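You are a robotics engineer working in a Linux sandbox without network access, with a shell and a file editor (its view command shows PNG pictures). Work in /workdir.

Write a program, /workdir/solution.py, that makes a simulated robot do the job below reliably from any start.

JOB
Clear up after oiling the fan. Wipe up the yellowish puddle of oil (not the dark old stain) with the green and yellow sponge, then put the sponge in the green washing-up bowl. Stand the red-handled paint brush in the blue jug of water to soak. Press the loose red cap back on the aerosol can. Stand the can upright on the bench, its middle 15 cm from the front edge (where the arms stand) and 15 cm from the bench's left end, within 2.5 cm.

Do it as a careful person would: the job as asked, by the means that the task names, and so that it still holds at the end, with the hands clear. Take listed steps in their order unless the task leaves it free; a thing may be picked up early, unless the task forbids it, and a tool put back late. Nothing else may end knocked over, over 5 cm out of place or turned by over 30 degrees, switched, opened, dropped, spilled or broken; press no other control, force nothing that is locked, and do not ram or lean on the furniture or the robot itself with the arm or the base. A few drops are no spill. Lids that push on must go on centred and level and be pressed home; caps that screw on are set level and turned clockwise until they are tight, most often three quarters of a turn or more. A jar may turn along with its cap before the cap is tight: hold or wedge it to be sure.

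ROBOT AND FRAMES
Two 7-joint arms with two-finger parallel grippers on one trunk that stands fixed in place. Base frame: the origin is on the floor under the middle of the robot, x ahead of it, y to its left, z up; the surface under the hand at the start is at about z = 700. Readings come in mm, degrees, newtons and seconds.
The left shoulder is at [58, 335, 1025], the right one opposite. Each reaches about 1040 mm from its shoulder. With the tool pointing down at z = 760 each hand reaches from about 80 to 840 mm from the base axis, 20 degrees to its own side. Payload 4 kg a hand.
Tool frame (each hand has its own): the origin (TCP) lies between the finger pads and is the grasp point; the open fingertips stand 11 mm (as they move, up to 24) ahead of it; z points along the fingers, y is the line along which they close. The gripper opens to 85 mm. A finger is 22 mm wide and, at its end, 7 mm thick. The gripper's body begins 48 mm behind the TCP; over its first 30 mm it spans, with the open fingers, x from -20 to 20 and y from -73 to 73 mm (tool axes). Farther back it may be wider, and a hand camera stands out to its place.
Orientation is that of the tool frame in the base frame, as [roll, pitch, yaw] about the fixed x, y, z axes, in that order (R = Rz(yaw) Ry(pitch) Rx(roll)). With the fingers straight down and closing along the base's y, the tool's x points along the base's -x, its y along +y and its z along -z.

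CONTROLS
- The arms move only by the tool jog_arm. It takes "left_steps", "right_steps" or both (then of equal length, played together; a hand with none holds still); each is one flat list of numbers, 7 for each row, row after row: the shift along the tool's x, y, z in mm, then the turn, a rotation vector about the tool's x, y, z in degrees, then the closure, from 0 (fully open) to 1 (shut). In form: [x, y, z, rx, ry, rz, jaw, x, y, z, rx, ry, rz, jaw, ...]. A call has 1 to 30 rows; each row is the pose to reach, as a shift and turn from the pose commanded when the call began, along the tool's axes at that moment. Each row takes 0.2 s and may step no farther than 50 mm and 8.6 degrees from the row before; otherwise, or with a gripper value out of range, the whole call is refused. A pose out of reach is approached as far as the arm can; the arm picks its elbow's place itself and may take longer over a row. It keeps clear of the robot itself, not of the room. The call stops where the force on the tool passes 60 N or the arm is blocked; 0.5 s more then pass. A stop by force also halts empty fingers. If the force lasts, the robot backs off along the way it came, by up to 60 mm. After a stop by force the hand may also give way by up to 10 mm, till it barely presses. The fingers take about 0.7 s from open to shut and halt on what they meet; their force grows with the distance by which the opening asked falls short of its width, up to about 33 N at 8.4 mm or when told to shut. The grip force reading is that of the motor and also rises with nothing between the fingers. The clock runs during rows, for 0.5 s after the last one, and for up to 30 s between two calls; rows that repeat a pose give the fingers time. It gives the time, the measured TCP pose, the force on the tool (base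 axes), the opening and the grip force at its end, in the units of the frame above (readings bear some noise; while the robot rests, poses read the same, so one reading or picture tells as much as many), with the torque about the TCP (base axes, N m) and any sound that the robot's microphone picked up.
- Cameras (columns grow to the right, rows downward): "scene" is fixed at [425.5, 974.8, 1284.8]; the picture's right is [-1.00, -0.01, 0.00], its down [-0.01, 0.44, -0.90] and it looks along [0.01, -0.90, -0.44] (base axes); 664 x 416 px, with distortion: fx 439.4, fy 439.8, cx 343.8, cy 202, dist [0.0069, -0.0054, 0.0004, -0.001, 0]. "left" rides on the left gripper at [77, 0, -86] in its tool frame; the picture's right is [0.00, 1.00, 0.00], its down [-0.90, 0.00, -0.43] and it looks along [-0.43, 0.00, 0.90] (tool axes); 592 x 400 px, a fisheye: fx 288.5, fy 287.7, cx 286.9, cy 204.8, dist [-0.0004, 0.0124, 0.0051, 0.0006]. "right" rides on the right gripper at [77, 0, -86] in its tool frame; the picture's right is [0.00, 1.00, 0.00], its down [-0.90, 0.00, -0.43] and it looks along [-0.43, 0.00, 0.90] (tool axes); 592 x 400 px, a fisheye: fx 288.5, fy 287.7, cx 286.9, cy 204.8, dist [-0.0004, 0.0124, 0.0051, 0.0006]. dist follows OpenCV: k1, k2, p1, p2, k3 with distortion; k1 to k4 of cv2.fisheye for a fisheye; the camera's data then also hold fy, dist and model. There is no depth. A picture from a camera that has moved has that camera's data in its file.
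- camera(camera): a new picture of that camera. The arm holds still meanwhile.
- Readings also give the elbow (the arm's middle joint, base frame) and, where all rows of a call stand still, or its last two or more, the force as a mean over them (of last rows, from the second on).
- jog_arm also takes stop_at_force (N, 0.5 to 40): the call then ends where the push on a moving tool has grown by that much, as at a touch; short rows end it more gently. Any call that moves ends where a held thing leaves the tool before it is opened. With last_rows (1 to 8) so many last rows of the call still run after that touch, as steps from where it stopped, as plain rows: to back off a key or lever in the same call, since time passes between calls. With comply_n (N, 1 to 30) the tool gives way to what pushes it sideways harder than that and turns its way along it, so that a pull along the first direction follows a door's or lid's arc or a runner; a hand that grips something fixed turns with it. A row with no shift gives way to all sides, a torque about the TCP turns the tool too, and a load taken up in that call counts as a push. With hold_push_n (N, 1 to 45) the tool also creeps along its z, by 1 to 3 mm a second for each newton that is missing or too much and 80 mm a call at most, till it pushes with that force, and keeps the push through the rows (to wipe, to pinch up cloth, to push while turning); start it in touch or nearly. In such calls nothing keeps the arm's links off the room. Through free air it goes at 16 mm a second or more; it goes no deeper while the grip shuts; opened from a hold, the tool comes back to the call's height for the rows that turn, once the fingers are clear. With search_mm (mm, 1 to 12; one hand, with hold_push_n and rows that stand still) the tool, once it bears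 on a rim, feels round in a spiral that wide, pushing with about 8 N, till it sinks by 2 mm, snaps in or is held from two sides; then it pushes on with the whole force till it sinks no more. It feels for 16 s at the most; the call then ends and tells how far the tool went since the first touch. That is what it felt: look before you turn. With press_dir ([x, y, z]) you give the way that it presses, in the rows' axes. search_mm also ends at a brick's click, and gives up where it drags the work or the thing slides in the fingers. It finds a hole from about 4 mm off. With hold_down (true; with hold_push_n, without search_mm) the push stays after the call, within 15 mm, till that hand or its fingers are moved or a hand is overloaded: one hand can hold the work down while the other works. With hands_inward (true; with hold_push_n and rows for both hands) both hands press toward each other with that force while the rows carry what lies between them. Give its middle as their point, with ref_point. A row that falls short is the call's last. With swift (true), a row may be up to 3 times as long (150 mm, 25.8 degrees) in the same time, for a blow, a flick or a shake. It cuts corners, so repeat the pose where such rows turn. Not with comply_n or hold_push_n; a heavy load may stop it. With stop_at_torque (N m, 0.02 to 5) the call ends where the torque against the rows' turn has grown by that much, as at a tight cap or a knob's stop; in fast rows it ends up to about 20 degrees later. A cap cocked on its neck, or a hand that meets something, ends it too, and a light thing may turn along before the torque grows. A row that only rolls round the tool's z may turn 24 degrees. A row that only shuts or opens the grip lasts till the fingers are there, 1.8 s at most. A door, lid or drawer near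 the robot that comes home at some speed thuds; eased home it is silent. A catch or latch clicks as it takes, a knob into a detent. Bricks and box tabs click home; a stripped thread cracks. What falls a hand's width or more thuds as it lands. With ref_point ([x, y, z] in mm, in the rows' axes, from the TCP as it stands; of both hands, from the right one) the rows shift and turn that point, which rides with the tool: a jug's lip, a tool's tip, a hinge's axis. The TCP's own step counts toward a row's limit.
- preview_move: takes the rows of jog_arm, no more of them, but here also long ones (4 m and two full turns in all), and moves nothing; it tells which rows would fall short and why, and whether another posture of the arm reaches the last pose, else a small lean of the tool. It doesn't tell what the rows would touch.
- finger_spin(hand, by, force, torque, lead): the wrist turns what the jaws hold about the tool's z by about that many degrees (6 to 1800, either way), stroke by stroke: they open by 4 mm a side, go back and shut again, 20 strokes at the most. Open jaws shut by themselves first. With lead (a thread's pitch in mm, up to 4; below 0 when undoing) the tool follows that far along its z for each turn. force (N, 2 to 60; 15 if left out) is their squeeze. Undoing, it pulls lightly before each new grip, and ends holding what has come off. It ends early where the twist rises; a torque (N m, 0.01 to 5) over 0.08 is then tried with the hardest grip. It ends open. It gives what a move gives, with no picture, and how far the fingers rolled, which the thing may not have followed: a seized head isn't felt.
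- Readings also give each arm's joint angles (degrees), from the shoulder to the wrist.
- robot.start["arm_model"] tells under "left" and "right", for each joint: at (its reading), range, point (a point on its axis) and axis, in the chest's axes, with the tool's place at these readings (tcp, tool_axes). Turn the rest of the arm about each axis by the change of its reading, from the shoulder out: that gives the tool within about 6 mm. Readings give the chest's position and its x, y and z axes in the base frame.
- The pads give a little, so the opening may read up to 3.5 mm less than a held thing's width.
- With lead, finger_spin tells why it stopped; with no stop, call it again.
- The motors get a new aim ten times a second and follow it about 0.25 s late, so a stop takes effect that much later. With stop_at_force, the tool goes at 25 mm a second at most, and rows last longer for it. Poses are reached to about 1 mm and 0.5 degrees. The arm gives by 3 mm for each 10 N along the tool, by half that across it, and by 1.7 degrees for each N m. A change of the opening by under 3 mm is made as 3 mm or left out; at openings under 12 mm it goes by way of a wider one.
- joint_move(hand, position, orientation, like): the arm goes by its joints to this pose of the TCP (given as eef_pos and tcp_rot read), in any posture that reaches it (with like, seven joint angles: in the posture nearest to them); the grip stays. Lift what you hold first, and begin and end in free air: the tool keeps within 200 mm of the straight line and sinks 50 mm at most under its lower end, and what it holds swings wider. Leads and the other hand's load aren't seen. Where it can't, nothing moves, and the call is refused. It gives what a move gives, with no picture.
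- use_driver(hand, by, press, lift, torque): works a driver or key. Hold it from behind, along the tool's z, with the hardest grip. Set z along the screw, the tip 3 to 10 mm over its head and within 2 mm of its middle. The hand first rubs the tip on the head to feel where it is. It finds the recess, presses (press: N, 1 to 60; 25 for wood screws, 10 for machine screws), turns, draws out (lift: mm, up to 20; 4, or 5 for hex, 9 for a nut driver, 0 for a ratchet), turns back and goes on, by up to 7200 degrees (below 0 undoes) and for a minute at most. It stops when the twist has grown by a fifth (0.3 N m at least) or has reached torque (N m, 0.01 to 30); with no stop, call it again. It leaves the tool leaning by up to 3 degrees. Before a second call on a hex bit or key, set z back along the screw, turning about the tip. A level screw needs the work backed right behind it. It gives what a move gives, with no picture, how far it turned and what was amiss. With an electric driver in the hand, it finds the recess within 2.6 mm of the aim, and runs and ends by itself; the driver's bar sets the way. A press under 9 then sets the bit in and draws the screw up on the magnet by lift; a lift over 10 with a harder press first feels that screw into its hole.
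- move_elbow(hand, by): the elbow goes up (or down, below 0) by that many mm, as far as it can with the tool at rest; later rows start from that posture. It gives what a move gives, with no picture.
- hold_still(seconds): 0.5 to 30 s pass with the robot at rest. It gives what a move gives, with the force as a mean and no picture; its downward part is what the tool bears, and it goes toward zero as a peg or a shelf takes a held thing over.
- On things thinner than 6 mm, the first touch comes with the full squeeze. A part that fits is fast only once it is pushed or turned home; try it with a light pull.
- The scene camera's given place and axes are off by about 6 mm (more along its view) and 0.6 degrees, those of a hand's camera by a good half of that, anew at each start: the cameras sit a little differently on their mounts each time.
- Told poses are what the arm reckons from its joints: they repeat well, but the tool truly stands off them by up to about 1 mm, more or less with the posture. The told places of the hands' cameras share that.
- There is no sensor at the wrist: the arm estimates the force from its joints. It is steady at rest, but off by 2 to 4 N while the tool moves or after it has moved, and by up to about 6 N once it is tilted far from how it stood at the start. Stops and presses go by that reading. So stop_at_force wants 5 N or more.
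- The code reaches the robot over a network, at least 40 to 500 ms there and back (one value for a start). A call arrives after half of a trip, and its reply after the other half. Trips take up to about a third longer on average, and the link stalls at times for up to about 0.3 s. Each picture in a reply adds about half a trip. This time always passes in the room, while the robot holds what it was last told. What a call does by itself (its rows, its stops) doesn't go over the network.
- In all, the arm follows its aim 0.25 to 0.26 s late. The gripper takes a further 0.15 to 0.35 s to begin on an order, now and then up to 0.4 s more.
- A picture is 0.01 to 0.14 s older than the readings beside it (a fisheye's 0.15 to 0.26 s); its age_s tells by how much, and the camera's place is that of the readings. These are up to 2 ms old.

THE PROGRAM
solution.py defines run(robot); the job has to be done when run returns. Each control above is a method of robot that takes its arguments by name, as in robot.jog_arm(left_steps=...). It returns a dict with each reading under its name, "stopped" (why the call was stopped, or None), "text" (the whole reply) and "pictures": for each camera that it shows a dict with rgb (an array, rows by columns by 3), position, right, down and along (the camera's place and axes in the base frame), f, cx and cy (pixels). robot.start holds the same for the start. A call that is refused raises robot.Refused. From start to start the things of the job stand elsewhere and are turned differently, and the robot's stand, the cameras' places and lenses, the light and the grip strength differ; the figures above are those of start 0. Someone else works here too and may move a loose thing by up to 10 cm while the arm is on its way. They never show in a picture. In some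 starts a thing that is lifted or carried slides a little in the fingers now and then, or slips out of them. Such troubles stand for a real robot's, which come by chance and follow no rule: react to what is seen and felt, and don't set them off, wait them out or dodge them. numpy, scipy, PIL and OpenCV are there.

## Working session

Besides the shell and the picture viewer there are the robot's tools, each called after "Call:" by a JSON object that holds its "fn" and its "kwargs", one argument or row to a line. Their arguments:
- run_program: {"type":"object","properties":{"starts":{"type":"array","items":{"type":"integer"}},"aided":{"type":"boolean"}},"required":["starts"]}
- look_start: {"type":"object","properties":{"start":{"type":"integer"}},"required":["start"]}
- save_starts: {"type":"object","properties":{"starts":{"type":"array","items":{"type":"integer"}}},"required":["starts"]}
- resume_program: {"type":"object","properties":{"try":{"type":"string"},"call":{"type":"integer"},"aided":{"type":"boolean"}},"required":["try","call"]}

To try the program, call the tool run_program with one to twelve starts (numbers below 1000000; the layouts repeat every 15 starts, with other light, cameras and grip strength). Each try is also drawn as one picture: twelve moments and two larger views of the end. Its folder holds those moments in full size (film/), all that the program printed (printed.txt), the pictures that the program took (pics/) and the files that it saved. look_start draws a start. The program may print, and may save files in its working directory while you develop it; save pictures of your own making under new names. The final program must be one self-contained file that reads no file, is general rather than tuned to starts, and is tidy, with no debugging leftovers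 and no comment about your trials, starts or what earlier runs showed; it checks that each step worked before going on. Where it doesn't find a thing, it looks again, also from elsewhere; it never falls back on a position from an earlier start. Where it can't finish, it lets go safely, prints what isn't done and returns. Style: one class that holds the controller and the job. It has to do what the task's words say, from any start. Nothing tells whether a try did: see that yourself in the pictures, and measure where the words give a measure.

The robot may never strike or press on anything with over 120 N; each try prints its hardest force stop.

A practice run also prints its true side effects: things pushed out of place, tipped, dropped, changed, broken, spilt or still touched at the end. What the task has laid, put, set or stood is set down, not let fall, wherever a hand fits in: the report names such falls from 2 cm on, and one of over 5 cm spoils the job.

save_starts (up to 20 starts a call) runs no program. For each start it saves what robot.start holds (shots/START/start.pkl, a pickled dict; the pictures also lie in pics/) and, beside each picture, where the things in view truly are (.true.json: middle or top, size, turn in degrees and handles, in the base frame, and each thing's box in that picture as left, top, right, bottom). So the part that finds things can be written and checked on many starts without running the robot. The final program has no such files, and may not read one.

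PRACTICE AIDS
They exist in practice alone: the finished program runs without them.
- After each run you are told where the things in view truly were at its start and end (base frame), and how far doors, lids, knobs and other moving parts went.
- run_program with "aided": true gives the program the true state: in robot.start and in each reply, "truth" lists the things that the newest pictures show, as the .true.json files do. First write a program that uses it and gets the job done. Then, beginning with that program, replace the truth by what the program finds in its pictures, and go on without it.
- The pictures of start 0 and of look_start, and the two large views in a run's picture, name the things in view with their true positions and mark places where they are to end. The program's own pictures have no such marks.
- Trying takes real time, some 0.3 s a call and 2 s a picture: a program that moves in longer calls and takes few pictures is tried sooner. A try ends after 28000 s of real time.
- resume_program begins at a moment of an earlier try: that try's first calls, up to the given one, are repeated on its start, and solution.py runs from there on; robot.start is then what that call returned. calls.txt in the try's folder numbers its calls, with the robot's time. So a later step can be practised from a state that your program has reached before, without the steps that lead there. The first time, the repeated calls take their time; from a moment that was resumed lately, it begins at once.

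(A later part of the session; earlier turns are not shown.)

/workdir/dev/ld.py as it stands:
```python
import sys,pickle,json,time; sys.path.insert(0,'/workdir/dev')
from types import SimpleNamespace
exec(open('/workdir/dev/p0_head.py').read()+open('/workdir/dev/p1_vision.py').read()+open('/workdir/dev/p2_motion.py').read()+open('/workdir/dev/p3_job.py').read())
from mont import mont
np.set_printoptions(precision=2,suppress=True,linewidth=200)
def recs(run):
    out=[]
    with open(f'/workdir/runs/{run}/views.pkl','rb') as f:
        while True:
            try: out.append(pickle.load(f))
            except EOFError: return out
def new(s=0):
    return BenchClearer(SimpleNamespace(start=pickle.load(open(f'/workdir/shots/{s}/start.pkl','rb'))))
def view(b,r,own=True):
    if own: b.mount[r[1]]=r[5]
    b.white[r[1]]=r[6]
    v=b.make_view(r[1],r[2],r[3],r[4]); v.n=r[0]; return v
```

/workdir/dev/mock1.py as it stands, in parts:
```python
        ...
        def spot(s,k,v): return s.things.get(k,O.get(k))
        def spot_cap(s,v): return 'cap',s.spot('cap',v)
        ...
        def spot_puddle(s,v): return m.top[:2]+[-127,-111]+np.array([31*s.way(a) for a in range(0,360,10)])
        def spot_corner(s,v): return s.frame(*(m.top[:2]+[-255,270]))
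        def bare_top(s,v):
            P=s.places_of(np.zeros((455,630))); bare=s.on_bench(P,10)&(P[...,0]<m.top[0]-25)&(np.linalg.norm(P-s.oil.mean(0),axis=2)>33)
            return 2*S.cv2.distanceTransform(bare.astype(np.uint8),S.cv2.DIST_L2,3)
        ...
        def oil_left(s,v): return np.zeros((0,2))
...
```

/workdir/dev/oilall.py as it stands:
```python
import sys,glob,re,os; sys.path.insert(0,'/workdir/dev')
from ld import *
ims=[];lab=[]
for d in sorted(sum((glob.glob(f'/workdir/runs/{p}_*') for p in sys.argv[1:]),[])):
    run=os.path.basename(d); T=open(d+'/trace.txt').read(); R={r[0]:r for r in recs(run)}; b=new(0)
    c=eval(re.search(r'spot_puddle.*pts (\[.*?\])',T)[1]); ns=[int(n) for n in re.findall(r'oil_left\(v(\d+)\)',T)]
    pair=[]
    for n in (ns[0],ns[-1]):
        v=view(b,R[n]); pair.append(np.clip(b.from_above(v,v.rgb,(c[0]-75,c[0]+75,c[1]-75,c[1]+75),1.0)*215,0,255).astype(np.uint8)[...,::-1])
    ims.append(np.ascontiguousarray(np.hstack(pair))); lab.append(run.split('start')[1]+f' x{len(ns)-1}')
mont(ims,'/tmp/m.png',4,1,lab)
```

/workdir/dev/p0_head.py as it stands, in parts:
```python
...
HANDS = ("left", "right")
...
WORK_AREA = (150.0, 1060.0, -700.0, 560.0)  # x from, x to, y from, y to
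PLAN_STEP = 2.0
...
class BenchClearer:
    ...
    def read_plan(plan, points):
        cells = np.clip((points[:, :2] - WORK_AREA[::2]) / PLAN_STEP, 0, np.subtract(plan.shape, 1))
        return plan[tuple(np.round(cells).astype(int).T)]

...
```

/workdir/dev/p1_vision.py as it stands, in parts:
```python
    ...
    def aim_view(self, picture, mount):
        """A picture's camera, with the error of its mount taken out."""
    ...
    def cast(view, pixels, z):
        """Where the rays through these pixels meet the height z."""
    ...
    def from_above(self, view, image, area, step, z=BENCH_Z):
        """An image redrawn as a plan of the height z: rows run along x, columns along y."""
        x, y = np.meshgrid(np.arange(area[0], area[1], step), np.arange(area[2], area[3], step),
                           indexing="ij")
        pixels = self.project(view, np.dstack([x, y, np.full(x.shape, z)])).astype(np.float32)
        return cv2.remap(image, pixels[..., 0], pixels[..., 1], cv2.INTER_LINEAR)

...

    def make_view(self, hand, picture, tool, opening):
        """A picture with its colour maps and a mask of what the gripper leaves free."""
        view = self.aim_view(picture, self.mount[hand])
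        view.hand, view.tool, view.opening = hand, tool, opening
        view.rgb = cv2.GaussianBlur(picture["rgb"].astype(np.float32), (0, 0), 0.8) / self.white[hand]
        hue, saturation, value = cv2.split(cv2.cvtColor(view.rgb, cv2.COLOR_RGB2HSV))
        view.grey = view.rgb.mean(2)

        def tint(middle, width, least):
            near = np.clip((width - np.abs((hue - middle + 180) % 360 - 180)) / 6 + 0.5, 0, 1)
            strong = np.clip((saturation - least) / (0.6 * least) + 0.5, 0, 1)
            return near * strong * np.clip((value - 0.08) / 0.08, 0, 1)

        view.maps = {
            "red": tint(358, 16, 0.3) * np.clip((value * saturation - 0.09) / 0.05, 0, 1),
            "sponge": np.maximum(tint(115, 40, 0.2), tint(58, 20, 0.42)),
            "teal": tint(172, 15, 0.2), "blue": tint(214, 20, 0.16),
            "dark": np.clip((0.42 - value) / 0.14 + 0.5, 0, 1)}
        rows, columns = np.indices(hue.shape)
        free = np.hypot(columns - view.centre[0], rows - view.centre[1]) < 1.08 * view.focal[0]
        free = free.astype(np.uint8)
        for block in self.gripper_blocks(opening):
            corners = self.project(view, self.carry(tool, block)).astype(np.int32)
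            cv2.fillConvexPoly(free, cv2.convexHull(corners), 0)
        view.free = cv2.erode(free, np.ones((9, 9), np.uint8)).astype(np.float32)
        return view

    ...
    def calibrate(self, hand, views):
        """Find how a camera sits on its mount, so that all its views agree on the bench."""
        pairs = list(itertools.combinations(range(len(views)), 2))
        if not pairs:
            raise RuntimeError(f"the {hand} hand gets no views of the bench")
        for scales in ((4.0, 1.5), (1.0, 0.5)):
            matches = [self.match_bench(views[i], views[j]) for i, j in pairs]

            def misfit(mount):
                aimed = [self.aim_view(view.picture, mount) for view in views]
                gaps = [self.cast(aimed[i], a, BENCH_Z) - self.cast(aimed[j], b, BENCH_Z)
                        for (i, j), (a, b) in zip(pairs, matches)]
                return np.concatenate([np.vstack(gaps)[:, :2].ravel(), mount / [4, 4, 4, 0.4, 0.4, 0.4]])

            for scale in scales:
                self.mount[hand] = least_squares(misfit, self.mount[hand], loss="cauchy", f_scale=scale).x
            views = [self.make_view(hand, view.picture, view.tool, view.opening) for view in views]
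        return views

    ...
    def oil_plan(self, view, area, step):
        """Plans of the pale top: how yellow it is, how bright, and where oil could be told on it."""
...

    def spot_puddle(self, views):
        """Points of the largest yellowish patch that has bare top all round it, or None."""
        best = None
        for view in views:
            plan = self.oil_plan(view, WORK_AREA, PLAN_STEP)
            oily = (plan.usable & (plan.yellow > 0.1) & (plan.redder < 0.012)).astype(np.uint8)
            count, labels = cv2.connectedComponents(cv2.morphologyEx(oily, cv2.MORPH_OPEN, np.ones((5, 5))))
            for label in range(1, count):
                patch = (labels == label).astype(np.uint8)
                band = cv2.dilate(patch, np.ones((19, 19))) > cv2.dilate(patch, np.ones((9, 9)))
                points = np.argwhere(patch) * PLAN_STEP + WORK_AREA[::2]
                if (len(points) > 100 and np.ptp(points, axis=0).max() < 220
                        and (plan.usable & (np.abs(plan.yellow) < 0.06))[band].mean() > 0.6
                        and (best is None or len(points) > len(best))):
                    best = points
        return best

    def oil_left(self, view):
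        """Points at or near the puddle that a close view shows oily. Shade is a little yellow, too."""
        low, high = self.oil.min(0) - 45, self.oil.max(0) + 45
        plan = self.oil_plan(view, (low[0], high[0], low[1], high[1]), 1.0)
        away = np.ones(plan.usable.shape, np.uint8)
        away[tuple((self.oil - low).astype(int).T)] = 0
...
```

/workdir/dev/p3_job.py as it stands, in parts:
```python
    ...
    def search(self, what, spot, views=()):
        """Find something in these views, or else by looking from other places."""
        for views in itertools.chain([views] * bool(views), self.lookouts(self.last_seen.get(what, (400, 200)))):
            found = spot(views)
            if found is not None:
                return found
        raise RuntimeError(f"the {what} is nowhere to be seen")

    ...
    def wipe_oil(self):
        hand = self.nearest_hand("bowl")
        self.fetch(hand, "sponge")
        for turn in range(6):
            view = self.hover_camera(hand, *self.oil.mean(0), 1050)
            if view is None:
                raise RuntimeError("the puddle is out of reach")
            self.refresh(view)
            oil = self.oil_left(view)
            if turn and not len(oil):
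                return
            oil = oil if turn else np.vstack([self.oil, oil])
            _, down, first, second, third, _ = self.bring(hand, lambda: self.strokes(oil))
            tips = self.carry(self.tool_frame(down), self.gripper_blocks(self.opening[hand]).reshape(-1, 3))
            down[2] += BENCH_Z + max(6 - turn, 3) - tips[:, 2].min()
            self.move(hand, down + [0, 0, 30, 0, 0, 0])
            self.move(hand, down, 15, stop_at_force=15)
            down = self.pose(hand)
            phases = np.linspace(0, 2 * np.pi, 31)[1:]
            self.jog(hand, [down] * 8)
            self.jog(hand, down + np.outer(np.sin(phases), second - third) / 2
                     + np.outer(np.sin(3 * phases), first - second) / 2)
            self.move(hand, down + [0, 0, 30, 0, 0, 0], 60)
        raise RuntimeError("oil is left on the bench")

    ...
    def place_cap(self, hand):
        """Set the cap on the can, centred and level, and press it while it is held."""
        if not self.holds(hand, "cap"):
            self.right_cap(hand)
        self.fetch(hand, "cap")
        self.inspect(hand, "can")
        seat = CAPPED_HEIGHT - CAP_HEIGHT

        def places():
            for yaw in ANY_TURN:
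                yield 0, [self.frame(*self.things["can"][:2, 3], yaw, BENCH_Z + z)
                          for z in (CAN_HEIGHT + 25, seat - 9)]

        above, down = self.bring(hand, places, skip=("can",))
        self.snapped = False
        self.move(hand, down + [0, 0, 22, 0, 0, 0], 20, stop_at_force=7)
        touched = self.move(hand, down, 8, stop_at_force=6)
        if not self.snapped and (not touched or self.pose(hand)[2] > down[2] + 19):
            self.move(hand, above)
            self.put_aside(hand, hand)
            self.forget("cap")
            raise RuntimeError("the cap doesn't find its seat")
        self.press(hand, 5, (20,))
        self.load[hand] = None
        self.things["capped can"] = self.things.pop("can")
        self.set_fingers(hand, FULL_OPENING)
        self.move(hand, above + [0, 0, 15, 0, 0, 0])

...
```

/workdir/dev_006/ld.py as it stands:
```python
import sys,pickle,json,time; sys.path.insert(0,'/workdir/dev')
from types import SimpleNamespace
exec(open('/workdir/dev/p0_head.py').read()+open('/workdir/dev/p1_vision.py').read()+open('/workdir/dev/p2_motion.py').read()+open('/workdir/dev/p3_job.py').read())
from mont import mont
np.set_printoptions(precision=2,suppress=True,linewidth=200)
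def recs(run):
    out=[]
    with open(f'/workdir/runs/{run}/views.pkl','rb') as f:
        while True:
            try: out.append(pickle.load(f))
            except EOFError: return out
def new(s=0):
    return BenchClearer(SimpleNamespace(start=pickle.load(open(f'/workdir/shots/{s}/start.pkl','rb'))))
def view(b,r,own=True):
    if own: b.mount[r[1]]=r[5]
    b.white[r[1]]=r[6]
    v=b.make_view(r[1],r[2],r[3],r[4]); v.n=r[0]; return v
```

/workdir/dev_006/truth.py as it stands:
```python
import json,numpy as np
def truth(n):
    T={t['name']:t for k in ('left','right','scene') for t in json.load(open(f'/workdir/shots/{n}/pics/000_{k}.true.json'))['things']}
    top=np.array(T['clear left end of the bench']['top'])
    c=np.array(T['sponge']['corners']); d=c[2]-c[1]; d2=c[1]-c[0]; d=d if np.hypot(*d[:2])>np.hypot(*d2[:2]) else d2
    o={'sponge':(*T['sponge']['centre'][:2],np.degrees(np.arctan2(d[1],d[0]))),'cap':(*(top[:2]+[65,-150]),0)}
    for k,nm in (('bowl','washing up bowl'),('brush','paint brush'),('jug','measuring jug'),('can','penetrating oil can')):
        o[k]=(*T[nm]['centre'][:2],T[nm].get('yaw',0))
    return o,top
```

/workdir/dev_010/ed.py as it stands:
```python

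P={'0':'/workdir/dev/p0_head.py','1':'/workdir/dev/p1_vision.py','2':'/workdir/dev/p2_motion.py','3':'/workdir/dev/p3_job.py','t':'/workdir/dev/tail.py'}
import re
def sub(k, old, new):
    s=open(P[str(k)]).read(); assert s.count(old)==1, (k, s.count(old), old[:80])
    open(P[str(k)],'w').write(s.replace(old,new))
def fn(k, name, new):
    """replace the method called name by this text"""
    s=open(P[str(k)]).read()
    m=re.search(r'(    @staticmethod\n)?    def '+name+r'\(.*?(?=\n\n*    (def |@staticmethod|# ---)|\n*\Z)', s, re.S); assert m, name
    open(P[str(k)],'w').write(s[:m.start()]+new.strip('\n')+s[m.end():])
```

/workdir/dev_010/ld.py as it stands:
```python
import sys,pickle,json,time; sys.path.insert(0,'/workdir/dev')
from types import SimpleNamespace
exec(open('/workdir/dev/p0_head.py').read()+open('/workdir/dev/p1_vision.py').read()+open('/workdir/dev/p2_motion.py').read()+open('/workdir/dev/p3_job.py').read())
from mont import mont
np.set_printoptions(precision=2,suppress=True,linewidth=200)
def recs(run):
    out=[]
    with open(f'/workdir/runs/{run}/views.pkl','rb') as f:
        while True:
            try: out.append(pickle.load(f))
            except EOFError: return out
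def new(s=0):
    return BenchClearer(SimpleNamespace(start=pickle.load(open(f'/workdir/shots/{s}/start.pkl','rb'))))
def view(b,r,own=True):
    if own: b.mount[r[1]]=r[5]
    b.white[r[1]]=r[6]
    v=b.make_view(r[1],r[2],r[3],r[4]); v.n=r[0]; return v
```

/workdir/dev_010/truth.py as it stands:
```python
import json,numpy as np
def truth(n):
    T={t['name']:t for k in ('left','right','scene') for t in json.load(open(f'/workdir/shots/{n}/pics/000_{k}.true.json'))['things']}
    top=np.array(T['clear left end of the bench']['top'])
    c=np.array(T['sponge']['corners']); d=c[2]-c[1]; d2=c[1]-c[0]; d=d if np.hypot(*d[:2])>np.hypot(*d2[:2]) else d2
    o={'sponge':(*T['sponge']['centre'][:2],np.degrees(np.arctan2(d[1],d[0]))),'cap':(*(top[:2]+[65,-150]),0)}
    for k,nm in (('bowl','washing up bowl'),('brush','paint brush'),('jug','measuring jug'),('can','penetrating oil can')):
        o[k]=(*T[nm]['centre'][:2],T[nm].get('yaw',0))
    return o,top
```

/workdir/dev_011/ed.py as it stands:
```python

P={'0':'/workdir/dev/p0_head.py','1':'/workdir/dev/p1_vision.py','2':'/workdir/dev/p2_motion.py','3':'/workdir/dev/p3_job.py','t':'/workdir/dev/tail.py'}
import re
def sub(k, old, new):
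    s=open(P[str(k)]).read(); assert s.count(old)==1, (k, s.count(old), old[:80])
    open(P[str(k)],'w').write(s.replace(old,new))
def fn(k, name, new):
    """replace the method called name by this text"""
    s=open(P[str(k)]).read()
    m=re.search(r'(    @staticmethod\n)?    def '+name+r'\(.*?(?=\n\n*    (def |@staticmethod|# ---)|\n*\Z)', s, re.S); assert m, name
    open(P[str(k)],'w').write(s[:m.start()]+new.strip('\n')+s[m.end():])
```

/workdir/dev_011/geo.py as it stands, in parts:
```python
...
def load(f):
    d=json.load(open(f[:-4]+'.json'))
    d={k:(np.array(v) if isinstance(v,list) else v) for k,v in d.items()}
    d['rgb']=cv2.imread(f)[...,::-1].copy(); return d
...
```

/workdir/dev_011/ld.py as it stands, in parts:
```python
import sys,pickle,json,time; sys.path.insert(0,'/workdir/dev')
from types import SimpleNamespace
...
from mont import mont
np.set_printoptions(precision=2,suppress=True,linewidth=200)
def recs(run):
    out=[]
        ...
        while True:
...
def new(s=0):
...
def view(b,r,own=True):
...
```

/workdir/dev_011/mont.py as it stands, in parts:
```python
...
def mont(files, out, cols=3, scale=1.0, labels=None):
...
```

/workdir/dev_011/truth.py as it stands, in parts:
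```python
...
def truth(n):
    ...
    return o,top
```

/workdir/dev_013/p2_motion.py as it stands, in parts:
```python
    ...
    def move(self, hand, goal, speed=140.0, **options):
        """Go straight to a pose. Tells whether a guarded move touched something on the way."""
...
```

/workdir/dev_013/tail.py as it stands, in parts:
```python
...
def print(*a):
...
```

View /tmp/m.png

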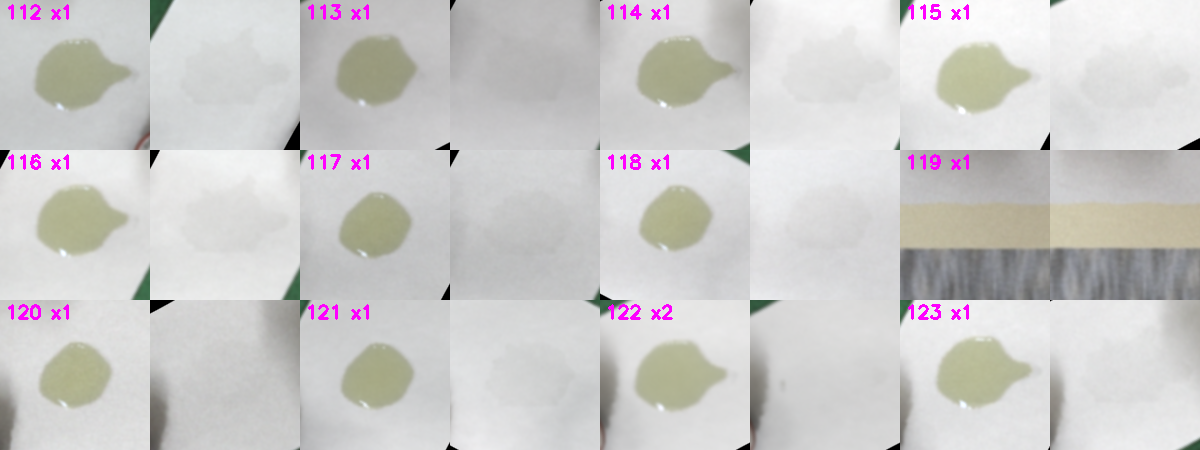

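```bash
cd /workdir; grep -E "spot_puddle|oil_left|spot_corner" runs/015_start119/trace.txt; cat > dev/pud.py <<'E'
import sys,glob,re,os; sys.path.insert(0,'/workdir/dev')
from ld import *
from truth import truth
run=sys.argv[1]; n=int(run.split('start')[1]); o,top=truth(n%15); b=new(n%15); R=recs(run); b.mount.update({r[1]:r[5] for r in R})
ims=[];lab=[]
for r in R[:8]:
    v=view(b,r,False); p=b.spot_puddle([v]); A=(250,650,-500,300)
    pl=b.oil_plan(v,WORK_AREA,2.0)
    print(v.n,v.hand,b.white[v.hand],None if p is None else (len(p),p.mean(0),np.ptp(p,axis=0)), 'true:',[np.round(b.read_plan(a,np.array([top[:2]+[-127,-111]])),3)[0] for a in (pl.yellow,pl.redder,pl.bright)], '' if p is None else [np.median(b.read_plan(a,p)).round(3) for a in (pl.yellow,pl.redder,pl.bright)])
    im=np.ascontiguousarray(np.clip(b.from_above(v,v.rgb,A,2.0)*215,0,255).astype(np.uint8)[...,::-1])
    if p is not None:
        for q in p[::3]: im[int((q[0]-A[0])/2)%200,int((q[1]-A[2])/2)%400]=(255,0,255)
    ims.append(im); lab.append(str(v.n))
mont(ims,'/tmp/m.png',3,1,lab)
E
python3 dev/pud.py 015_start119
```

```text
  = spot_corner([v,v,v]) (272,400,700 -0d) q0.18
  = spot_puddle([v,v,v]) [1424 pts [509.0, 294.0]] 
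  = oil_left(v67) [] 
  = oil_left(v78) [] 
1 left [236. 230. 206.] (694, array([399.91,  18.05]), array([58., 64.])) true: [np.float32(0.202), np.float32(-0.002), np.float32(0.771)] [np.float32(0.177), np.float32(-0.0), np.float32(0.775)]
2 right [239. 231. 206.] (766, array([400.86,  18.53]), array([60., 64.])) true: [np.float32(0.219), np.float32(0.003), np.float32(0.75)] [np.float32(0.19), np.float32(0.002), np.float32(0.752)]
7 right [239. 231. 206.] None true: [np.float32(0.0), np.float32(0.0), np.float32(0.0)] 
11 right [239. 231. 206.] None true: [np.float32(-0.105), np.float32(-0.03), np.float32(1.088)] 
15 right [239. 231. 206.] None true: [np.float32(0.21), np.float32(0.003), np.float32(0.704)] 
21 left [236. 230. 206.] (1424, array([509.26, 294.39]), array([ 38., 160.])) true: [np.float32(0.201), np.float32(0.005), np.float32(0.885)] [np.float32(0.118), np.float32(-0.023), np.float32(1.102)]
24 left [236. 230. 206.] (583, array([404.03,  21.98]), array([54., 64.])) true: [np.float32(0.204), np.float32(0.005), np.float32(0.741)] [np.float32(0.184), np.float32(0.003), np.float32(0.769)]
27 left [236. 230. 206.] (577, array([396.34,  19.46]), array([52., 62.])) true: [np.float32(0.204), np.float32(0.007), np.float32(0.792)] [np.float32(0.174), np.float32(0.002), np.float32(0.799)]
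```

View /tmp/m.png

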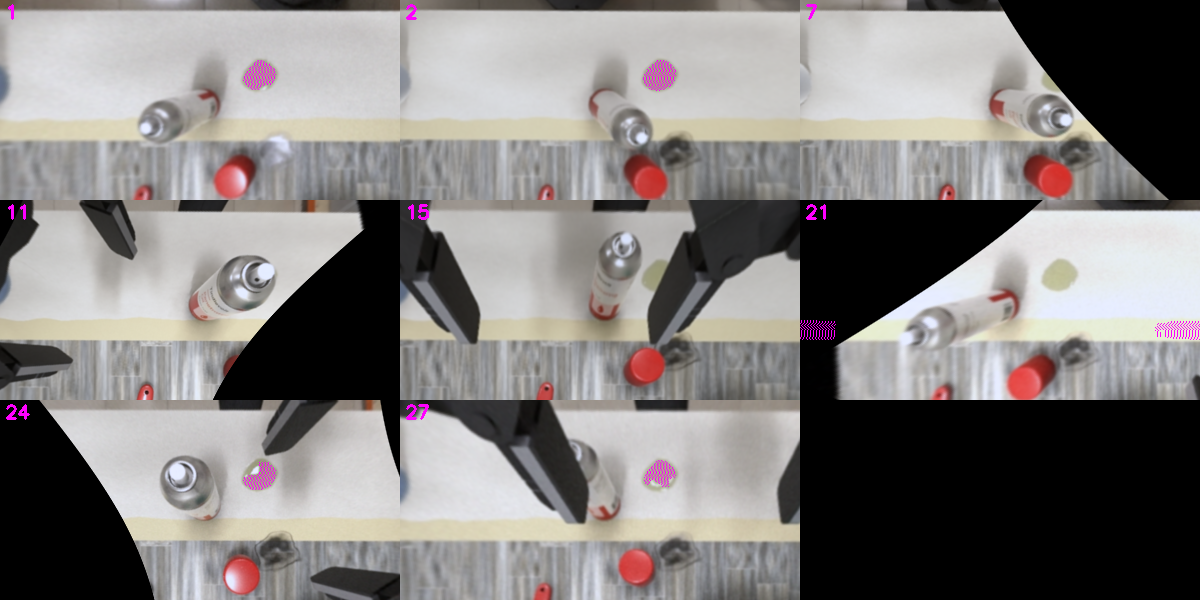

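View /workdir/runs/015_start119/film.png

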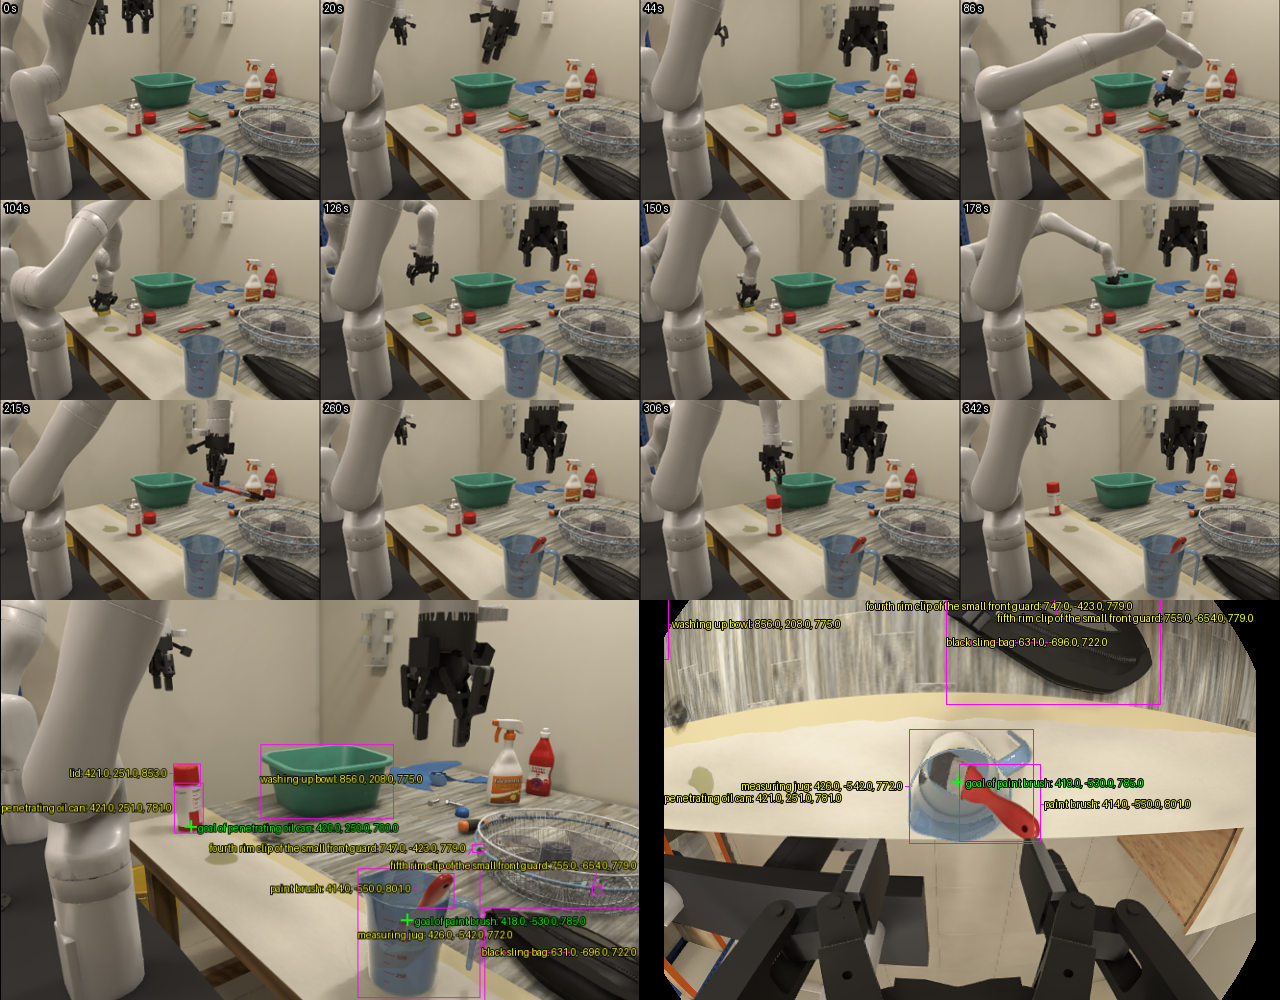

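```bash
cd /workdir; ls runs/015_start119/pics | head -4; ls runs/015_start119/pics | wc -l; cat runs/015_start119/pics/$(ls runs/015_start119/pics | grep json | sed -n 8p) | head -c 900; echo; cat > dev/pud2.py <<'E'
import sys,glob,re,os; sys.path.insert(0,'/workdir/dev')
from ld import *
from truth import truth
TR=[];FA=[];per=[]
for d in sorted(glob.glob('/workdir/runs/009_*')+glob.glob('/workdir/runs/01[01345]_*')):
    run=os.path.basename(d); n=int(run.split('start')[1]); o,top=truth(n%15); b=new(n%15); R=recs(run)[:8]; b.mount.update({r[1]:r[5] for r in R}); c=top[:2]+[-127,-111]
    T=open(d+'/trace.txt').read(); got=np.array(eval(re.search(r'spot_puddle.*pts (\[.*?\])',T)[1]))
    if np.linalg.norm(got-c)>15: print('WRONG',run,got,c)
    k=0
    for r in R:
        plan=b.oil_plan(view(b,r,False),WORK_AREA,PLAN_STEP)
        oily=(plan.usable&(plan.yellow>0.1)&(plan.redder<0.012)).astype(np.uint8)
        count,labels=cv2.connectedComponents(cv2.morphologyEx(oily,cv2.MORPH_OPEN,np.ones((5,5))))
        for label in range(1,count):
            patch=(labels==label).astype(np.uint8); band=cv2.dilate(patch,np.ones((19,19)))>cv2.dilate(patch,np.ones((9,9)))
            P=np.argwhere(patch)*PLAN_STEP+WORK_AREA[::2]; bare=(plan.usable&(np.abs(plan.yellow)<0.06))[band].mean()
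            if len(P)>100 and np.ptp(P,axis=0).max()<220 and bare>0.45:
                row=(n,r[0],len(P),bare,np.median(plan.bright[patch>0])/np.median(plan.bright[band]),np.median(plan.yellow[patch>0]),*(P.mean(0)-c))
                t=np.linalg.norm(P.mean(0)-c)<35; (TR if t else FA).append(row); k+=t and bare>0.6
    per.append(k)
TR=np.array(TR); print('true',len(TR),np.percentile(TR[:,2:6],[0,2,10,50,90,98,100],axis=0).T.round(2)); print('views per run',np.bincount(per)); print(np.array(FA).round(2))
E
time python3 dev/pud2.py
```

```text
000_left.json
000_left.png
000_right.json
000_right.png
88
{"position": [700.3, -170.2, 1149.7], "right": [-0.0017, -1.0, -0.004], "down": [-0.9823, 0.0009, 0.1873], "along": [-0.1872, 0.0043, -0.9823], "f": 288.5, "cx": 286.9, "cy": 204.8, "fy": 287.7, "dist": [-0.0004, 0.0124, 0.0051, 0.0006], "model": "fisheye", "age_s": 0.196}
WRONG 015_start119 [509. 294.] [398.  19.]
true 468 [[101.   143.34 277.   716.   776.3  918.98 970.  ]
 [  0.53   0.57   0.64   1.     1.     1.     1.  ]
 [  0.67   0.78   0.8    0.82   0.85   1.05   1.47]
 [  0.15   0.16   0.17   0.19   0.2    0.21   0.22]]
views per run [ 0  0  1  0  4 16 17 24 10]
[[  54.     26.    730.      0.64    1.02    0.13  113.91 -374.62]
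 [  78.     15.    458.      0.55    1.05    0.12  102.25 -721.86]
 [  78.     15.    629.      0.48    1.13    0.12  110.78 -350.55]
 [  88.     24.    899.      0.57    1.12    0.12  112.28 -195.97]
 [  89.     21.    176.      0.53    1.01    0.13  112.56 -321.03]
 [ 110.     15.    494.      0.67    1.07    0.1   115.09 -234.39]
 [ 110.     15.    160.      0.57    1.      0.11  118.17 -570.78]
 [ 113.      2.    140.      0.49    1.01    0.13  103.24   83.1 ]
 [ 113.     15.    614.      0.61    1.23    0.12  119.78 -360.61]
 [ 119.     21.    439.      0.55    1.11    0.11  119.15  -51.39]
 [ 119.     21.   1470.      0.79    1.02    0.12  117.22  271.64]]
real	0m44.201s
user	0m38.240s
sys	0m8.487s
```

```bash
cd /workdir/dev; python3 - <<'E'
from ed import *
fn(1,'spot_puddle','''    def spot_puddle(self, views):
        """Points of the yellowish patch that most views show darker than the bare top round it, or None."""
        patches = []
        for view in views:
            plan = self.oil_plan(view, WORK_AREA, PLAN_STEP)
            oily = (plan.usable & (plan.yellow > 0.1) & (plan.redder < 0.012)).astype(np.uint8)
            count, labels = cv2.connectedComponents(cv2.morphologyEx(oily, cv2.MORPH_OPEN, np.ones((5, 5))))
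            for label in range(1, count):
                patch = labels == label
                outer, inner = (cv2.dilate(np.uint8(patch), np.ones((size, size))) for size in (19, 9))
                band, points = outer > inner, np.argwhere(patch) * PLAN_STEP + WORK_AREA[::2]
                if (len(points) > 100 and np.ptp(points, axis=0).max() < 220
                        and np.median(plan.yellow[patch]) > 0.135
                        and np.median(plan.bright[patch]) < 0.94 * np.median(plan.bright[band])
                        and (plan.usable & (np.abs(plan.yellow) < 0.06))[band].mean() > 0.6):
                    patches.append(points)

        def support(points):
            return sum(np.linalg.norm(other.mean(0) - points.mean(0)) < 40 for other in patches), len(points)

        return max(patches, key=support, default=None)
''')
sub(3,'''            oil = self.oil_left(view)
            if turn and not len(oil):
                return
            oil = oil if turn else np.vstack([self.oil, oil])
''','''            oil = self.oil_left(view)
            if self.wiped and not len(oil):
                return
            if not self.wiped and len(oil) < len(self.oil):
                self.oil = self.search("puddle", self.spot_puddle)
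                continue
            oil = oil if self.wiped else np.vstack([self.oil, oil])
''')
sub(3,'''            self.move(hand, down + [0, 0, 30, 0, 0, 0], 60)
        raise''','''            self.wiped = True
            self.move(hand, down + [0, 0, 30, 0, 0, 0], 60)
        raise''')
sub(0,"        self.snapped = False\n","        self.wiped = self.snapped = False\n")
E
cd ..; cat > dev/pud3.py <<'E'
import sys,glob,re,os; sys.path.insert(0,'/workdir/dev')
from ld import *
from truth import truth
E=[];RT=[]
for d in sorted(glob.glob('/workdir/runs/009_*')+glob.glob('/workdir/runs/01[01345]_*')):
    run=os.path.basename(d); n=int(run.split('start')[1]); o,top=truth(n%15); b=new(n%15); R=recs(run); b.mount.update({r[1]:r[5] for r in R}); c=top[:2]+[-127,-111]
    p=b.spot_puddle([view(b,r,False) for r in R[:8]]); E.append((n,len(p),*(p.mean(0)-c)))
    m=re.search(r'oil_left\(v(\d+)\)',open(d+'/trace.txt').read())
    if m and n!=119:
        b.oil=p; RT.append((len(b.oil_left(view(b,next(r for r in R if r[0]==int(m[1])))))/len(p),n))
E=np.array(E); print(len(E),E[:,1:].min(0),E[:,1:].max(0)); print(np.array(sorted(RT)[:5]).T,max(RT))
E
python3 dev/pud3.py
```

```text
72 [711.    -2.23  -3.32] [963.     5.98   5.  ]
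[[  0.     4.58   4.62   4.65   4.66]
 [ 67.   103.    49.   102.    95.  ]] (6.442577030812325, 78)
```

```bash
cd /workdir; grep -E "spot_puddle|oil_left|put_aside|pick\(.*sponge" runs/010_start67/trace.txt; cat > /tmp/x.py <<'E'
import sys,re; sys.path.insert(0,'/workdir/dev')
from ld import *
run='010_start67'; b=new(7); R=recs(run); b.mount.update({r[1]:r[5] for r in R}); b.oil=b.spot_puddle([view(b,r,False) for r in R[:8]])
ns=[int(n) for n in re.findall(r'oil_left\(v(\d+)\)',open(f'/workdir/runs/{run}/trace.txt').read())]; ims=[]
for n in ns:
    r=next(r for r in R if r[0]==n); v=view(b,r); low,high=b.oil.min(0)-45,b.oil.max(0)+45; p=b.oil_plan(v,(low[0],high[0],low[1],high[1]),1.0)
    print(n,len(b.oil_left(v)),b.white[r[1]],[np.round(a[75,20:140:15],3) for a in (p.yellow,p.redder,p.bright)],p.usable.mean())
    ims.append(np.ascontiguousarray(r[2]['rgb'][...,::-1]))
mont(ims,'/tmp/m.png',2,1,[str(n) for n in ns])
E
python3 /tmp/x.py
```

```text
  = spot_puddle([v,v,v]) [758 pts [352.0, 69.0]] 
> pick(left,sponge,FINE)
> pick(right,sponge,ROUGH)
  = pick(right,sponge,ROUGH) True q0.71
> put_aside(right,left)
> pick(left,sponge,FINE)
  = pick(left,sponge,FINE) True q0.98
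  = oil_left(v70) [] 
  = oil_left(v82) [] 
70 0 [255. 254. 218.] [array([-0.  ,  0.01,  0.16,  0.18,  0.18,  0.17,  0.15,  0.06], dtype=float32), array([-0.  ,  0.03,  0.05,  0.05,  0.06,  0.05,  0.05,  0.06], dtype=float32), array([1.  , 0.96, 0.81, 0.8 , 0.8 , 0.8 , 0.79, 0.84], dtype=float32)] 0.9443225693225693
82 0 [255. 254. 218.] [array([-0.  ,  0.  ,  0.  ,  0.01,  0.  ,  0.  ,  0.01,  0.  ], dtype=float32), array([0.06, 0.07, 0.06, 0.07, 0.07, 0.06, 0.07, 0.07], dtype=float32), array([0.91, 0.89, 0.87, 0.86, 0.86, 0.85, 0.85, 0.83], dtype=float32)] 0.9215952965952966
```

View /tmp/m.png

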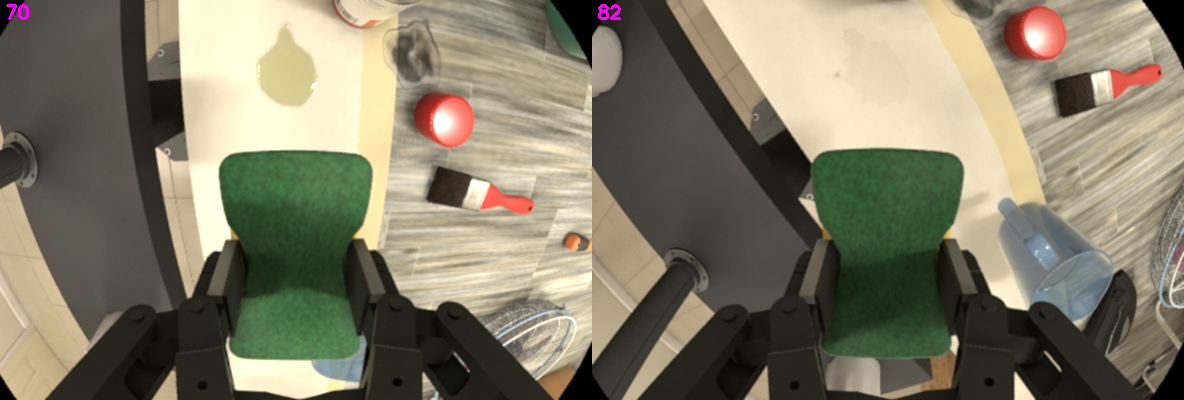

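```bash
cd /workdir/dev; python3 - <<'E'
from ed import *
sub(1,'''    def make_view(self, hand, picture, tool, opening):''','''    def colour_cast(self, views):
        """The tint that the pale top still has in these views, where it isn't overexposed."""
        pixels = [np.ones((1, 3))]
        for view in views:
            sound = view.free * (cv2.dilate(view.picture["rgb"].max(2), np.ones((3, 3))) < 252)
            plan = self.from_above(view, view.rgb * sound[..., None], WORK_AREA, 4)
            roughness = cv2.morphologyEx(plan[..., 1], cv2.MORPH_GRADIENT, np.ones((5, 5)))
            pixels.append(plan[(plan[..., 1] > 0.7) & (np.ptp(plan, axis=2) < 0.14) & (roughness < 0.05)])
        pixels = np.vstack(pixels)
        return np.float32(np.median(pixels / pixels[:, 1:2], 0))

    def make_view(self, hand, picture, tool, opening):''')
sub(1,'''        """Find how a camera sits on its mount, so that all its views agree on the bench."""''','''        """Find a camera's tint, and how it sits on its mount, so that all its views agree on the bench."""''')
sub(1,'''        for scales in ((4.0, 1.5), (1.0, 0.5)):''','''        self.white[hand] = self.white[hand] * self.colour_cast(views)
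        for scales in ((4.0, 1.5), (1.0, 0.5)):''')
E
cd ..; cat > dev/pud4.py <<'E'
import sys,glob,re,os; sys.path.insert(0,'/workdir/dev')
from ld import *
from truth import truth
E=[];RT=[];A=[];W=[]
for d in sorted(glob.glob('/workdir/runs/009_*')+glob.glob('/workdir/runs/01[01345]_*')):
    run=os.path.basename(d); n=int(run.split('start')[1]); o,top=truth(n%15); b=new(n%15); R=recs(run); b.mount.update({r[1]:r[5] for r in R}); c=top[:2]+[-127,-111]
    V=[view(b,r,False) for r in R[:8]]; cast={h:b.colour_cast([v for v in V if v.hand==h]) for h in HANDS}
    for h in HANDS: W.append((n,*b.white[h],*cast[h]))
    def nv(r): return view(b,(*r[:6],r[6]*cast[r[1]]),False)
    V2=[nv(r) for r in R[:8]]
    p=b.spot_puddle(V2); E.append((n,len(p),*(p.mean(0)-c),sum(b.spot_puddle([v]) is not None for v in V2)))
    ns=[int(x) for x in re.findall(r'oil_left\(v(\d+)\)',open(d+'/trace.txt').read())]
    if ns and n!=119:
        b.oil=p; rr=[next(r for r in R if r[0]==k) for k in ns]; RT.append((len(b.oil_left(nv(rr[0])))/len(p),n)); left=[len(b.oil_left(nv(r))) for r in rr[1:]]
        if any(left): print(n,'left after wipes',left)
        core=p[np.linalg.norm(p-p.mean(0),axis=1)<18]
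        A.append([np.median(b.read_plan(b.oil_plan(v,WORK_AREA,2.0).redder,core)) for v in (view(b,rr[0],False),nv(rr[0]))])
E=np.array(E); print(len(E),E[:,1:].min(0),E[:,1:].max(0)); print(np.array(sorted(RT)[:5]).T,max(RT))
np.set_printoptions(precision=3); print('redder of oil, old/new',np.percentile(A,[0,5,50,95,100],axis=0).T); W=np.array(W); print(W[np.argsort(-np.abs(W[:,4:]-1).max(1))[:8]])
E
python3 dev/pud4.py
```

```text
67 left after wipes [9]
77 left after wipes [220, 0]
107 left after wipes [168, 0]
122 left after wipes [215, 0]
72 [715.    -3.2   -3.24   4.  ] [955.     5.91   4.99   8.  ]
[[  4.5    4.58   4.62   4.66   4.67]
 [103.    88.    58.    49.    91.  ]] (6.413839891451832, 74)
redder of oil, old/new [[-0.027 -0.019 -0.01  -0.004  0.054]
 [-0.015 -0.014 -0.011 -0.006 -0.004]]
[[ 58.    186.    163.    130.      0.987   1.      1.078]
 [ 67.    255.    254.    218.      1.067   1.      0.998]
 [105.    212.    198.    166.      0.978   1.      1.059]
 [ 80.    183.    179.    163.      0.991   1.      1.042]
 [ 75.    188.    177.    149.      0.988   1.      1.04 ]
 [ 68.    247.    242.    213.      0.982   1.      1.029]
 [110.    226.    217.    184.      1.      1.      1.025]
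 [ 91.    209.    200.    179.      0.987   1.      1.022]]
```

```bash
cd /workdir; cat > dev/findall.py <<'E'
import sys,glob,re,os; sys.path.insert(0,'/workdir/dev')
from ld import *
from truth import truth
cv2.setNumThreads(1); E={}
for d in sorted(glob.glob('/workdir/runs/009_*')+glob.glob('/workdir/runs/01[01345]_*'))[int(sys.argv[1])::2]:
    run=os.path.basename(d); n=int(run.split('start')[1]); o,top=truth(n%15); b=new(n%15); R=recs(run); b.mount.update({r[1]:r[5] for r in R})
    V=[view(b,r,False) for r in R[:8]]; cast={h:b.colour_cast([v for v in V if v.hand==h]) for h in HANDS}
    V=[view(b,(*r[:6],r[6]*cast[r[1]]),False) for r in R[:8]]
    b.corner=b.spot_corner(V); E.setdefault('corner',[]).append((np.linalg.norm(b.corner[:2,3]-top[:2]-[-255,270]),b.last_score))
    k,f=b.spot_cap(V); b.things[k]=f; assert k=='cap'
    for k in ('bowl','jug','brush','sponge','can'):
        b.things[k]=b.spot(k,V); E.setdefault(k,[]).append((np.linalg.norm(b.things[k][:2,3]-o[k][:2]),b.last_score))
    b.oil=b.spot_puddle(V); E.setdefault('bare',[]).append((0,(b.bare_top(V)>45).sum()))
print({k:(round(max(a for a,_ in v),1),round(float(min(q for _,q in v)),2)) for k,v in E.items()})
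E
cat > dev/verify.py <<'E'
"""verify.py PREFIX.. : per try, from the saved pictures alone: true puddle place (first, last close view, last film frame) and the bowl's floor"""
import sys,glob,os; sys.path.insert(0,'/workdir/dev')
from ld import *
from truth import truth
b=new(0); ims=[];lab=[]
def cut(f,c,r,z):
    p=json.load(open(f)); return np.ascontiguousarray(b.from_above(b.aim_view(p,np.zeros(6)),cv2.imread(f[:-4]+'png'),(c[0]-r,c[0]+r,c[1]-r,c[1]+r),r/60,z)[:120,:120])
for d in sorted(sum((glob.glob(f'/workdir/runs/{p}_*') for p in sys.argv[1:]),[]),key=lambda d:int(d.split('start')[1])):
    n=int(d.split('start')[1]); o,top=truth(n%15); c=top[:2]+[-127,-111]; bowl=np.array(o['bowl'][:2]); F=sorted(f for f in glob.glob(d+'/pics/*.json') if 'scene' not in f and 'true' not in f)
    P=[np.array(json.load(open(f))['position']) for f in F]
    over=[f for f,p in zip(F,P) if np.linalg.norm(p[:2]-c)<20 and abs(p[2]-1050)<10]
    near=[f for f,p in zip(F,P) if np.linalg.norm(p[:2]-bowl)<330 and 'left' in f and (not over or f>over[-1])]
    def seen(f):
        hsv=cv2.cvtColor(cut(f,bowl,120,735),cv2.COLOR_BGR2HSV); return (hsv[...,2]>45).mean()
    near=sorted(near[2:],key=lambda f:-round(seen(f),1))
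    t=[cut(over[i],c,75,700) if over else np.zeros((120,120,3),np.uint8) for i in (0,-1)]+[cut(near[0],bowl,150,735) if near else np.zeros((120,120,3),np.uint8)]
    ims.append(np.hstack(t)); lab.append(f'{n}')
mont(ims,'/tmp/m.png',4,1,lab)
E
(OMP_NUM_THREADS=1 python3 dev/findall.py 0 & OMP_NUM_THREADS=1 python3 dev/findall.py 1; wait); python3 dev/verify.py 013 014 015
```

```text
{'corner': (np.float64(5.3), 0.17), 'bowl': (np.float64(5.3), 0.92), 'jug': (np.float64(30.5), 0.69), 'brush': (np.float64(3.8), 0.86), 'sponge': (np.float64(3.6), 0.83), 'can': (np.float64(3.6), 0.59), 'bare': (0, 50728.0)}
Still running in the background as job /tmp/bash_jobs.1000/7f790e2f025a (pid 8335).
```

View /tmp/m.png

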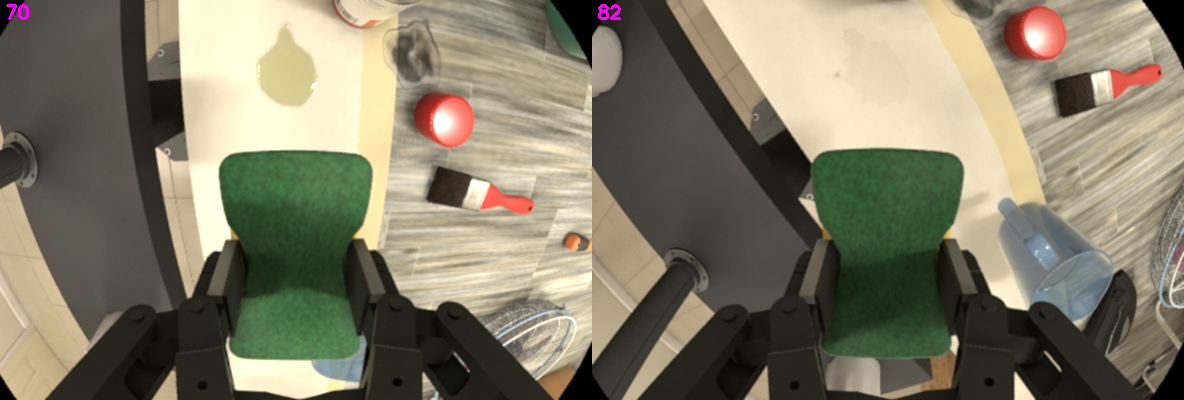

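```bash
cat /tmp/bash_jobs.1000/7f790e2f025a/std*
```

```text
{'corner': (np.float64(5.3), 0.17), 'bowl': (np.float64(5.3), 0.92), 'jug': (np.float64(30.5), 0.69), 'brush': (np.float64(3.8), 0.86), 'sponge': (np.float64(3.6), 0.83), 'can': (np.float64(3.6), 0.59), 'bare': (0, 50728.0)}
{'corner': (np.float64(11.5), 0.17), 'bowl': (np.float64(27.2), 0.89), 'jug': (np.float64(34.8), 0.66), 'brush': (np.float64(4.2), 0.85), 'sponge': (np.float64(4.0), 0.82), 'can': (np.float64(3.2), 0.55), 'bare': (0, 48883.0)}
```

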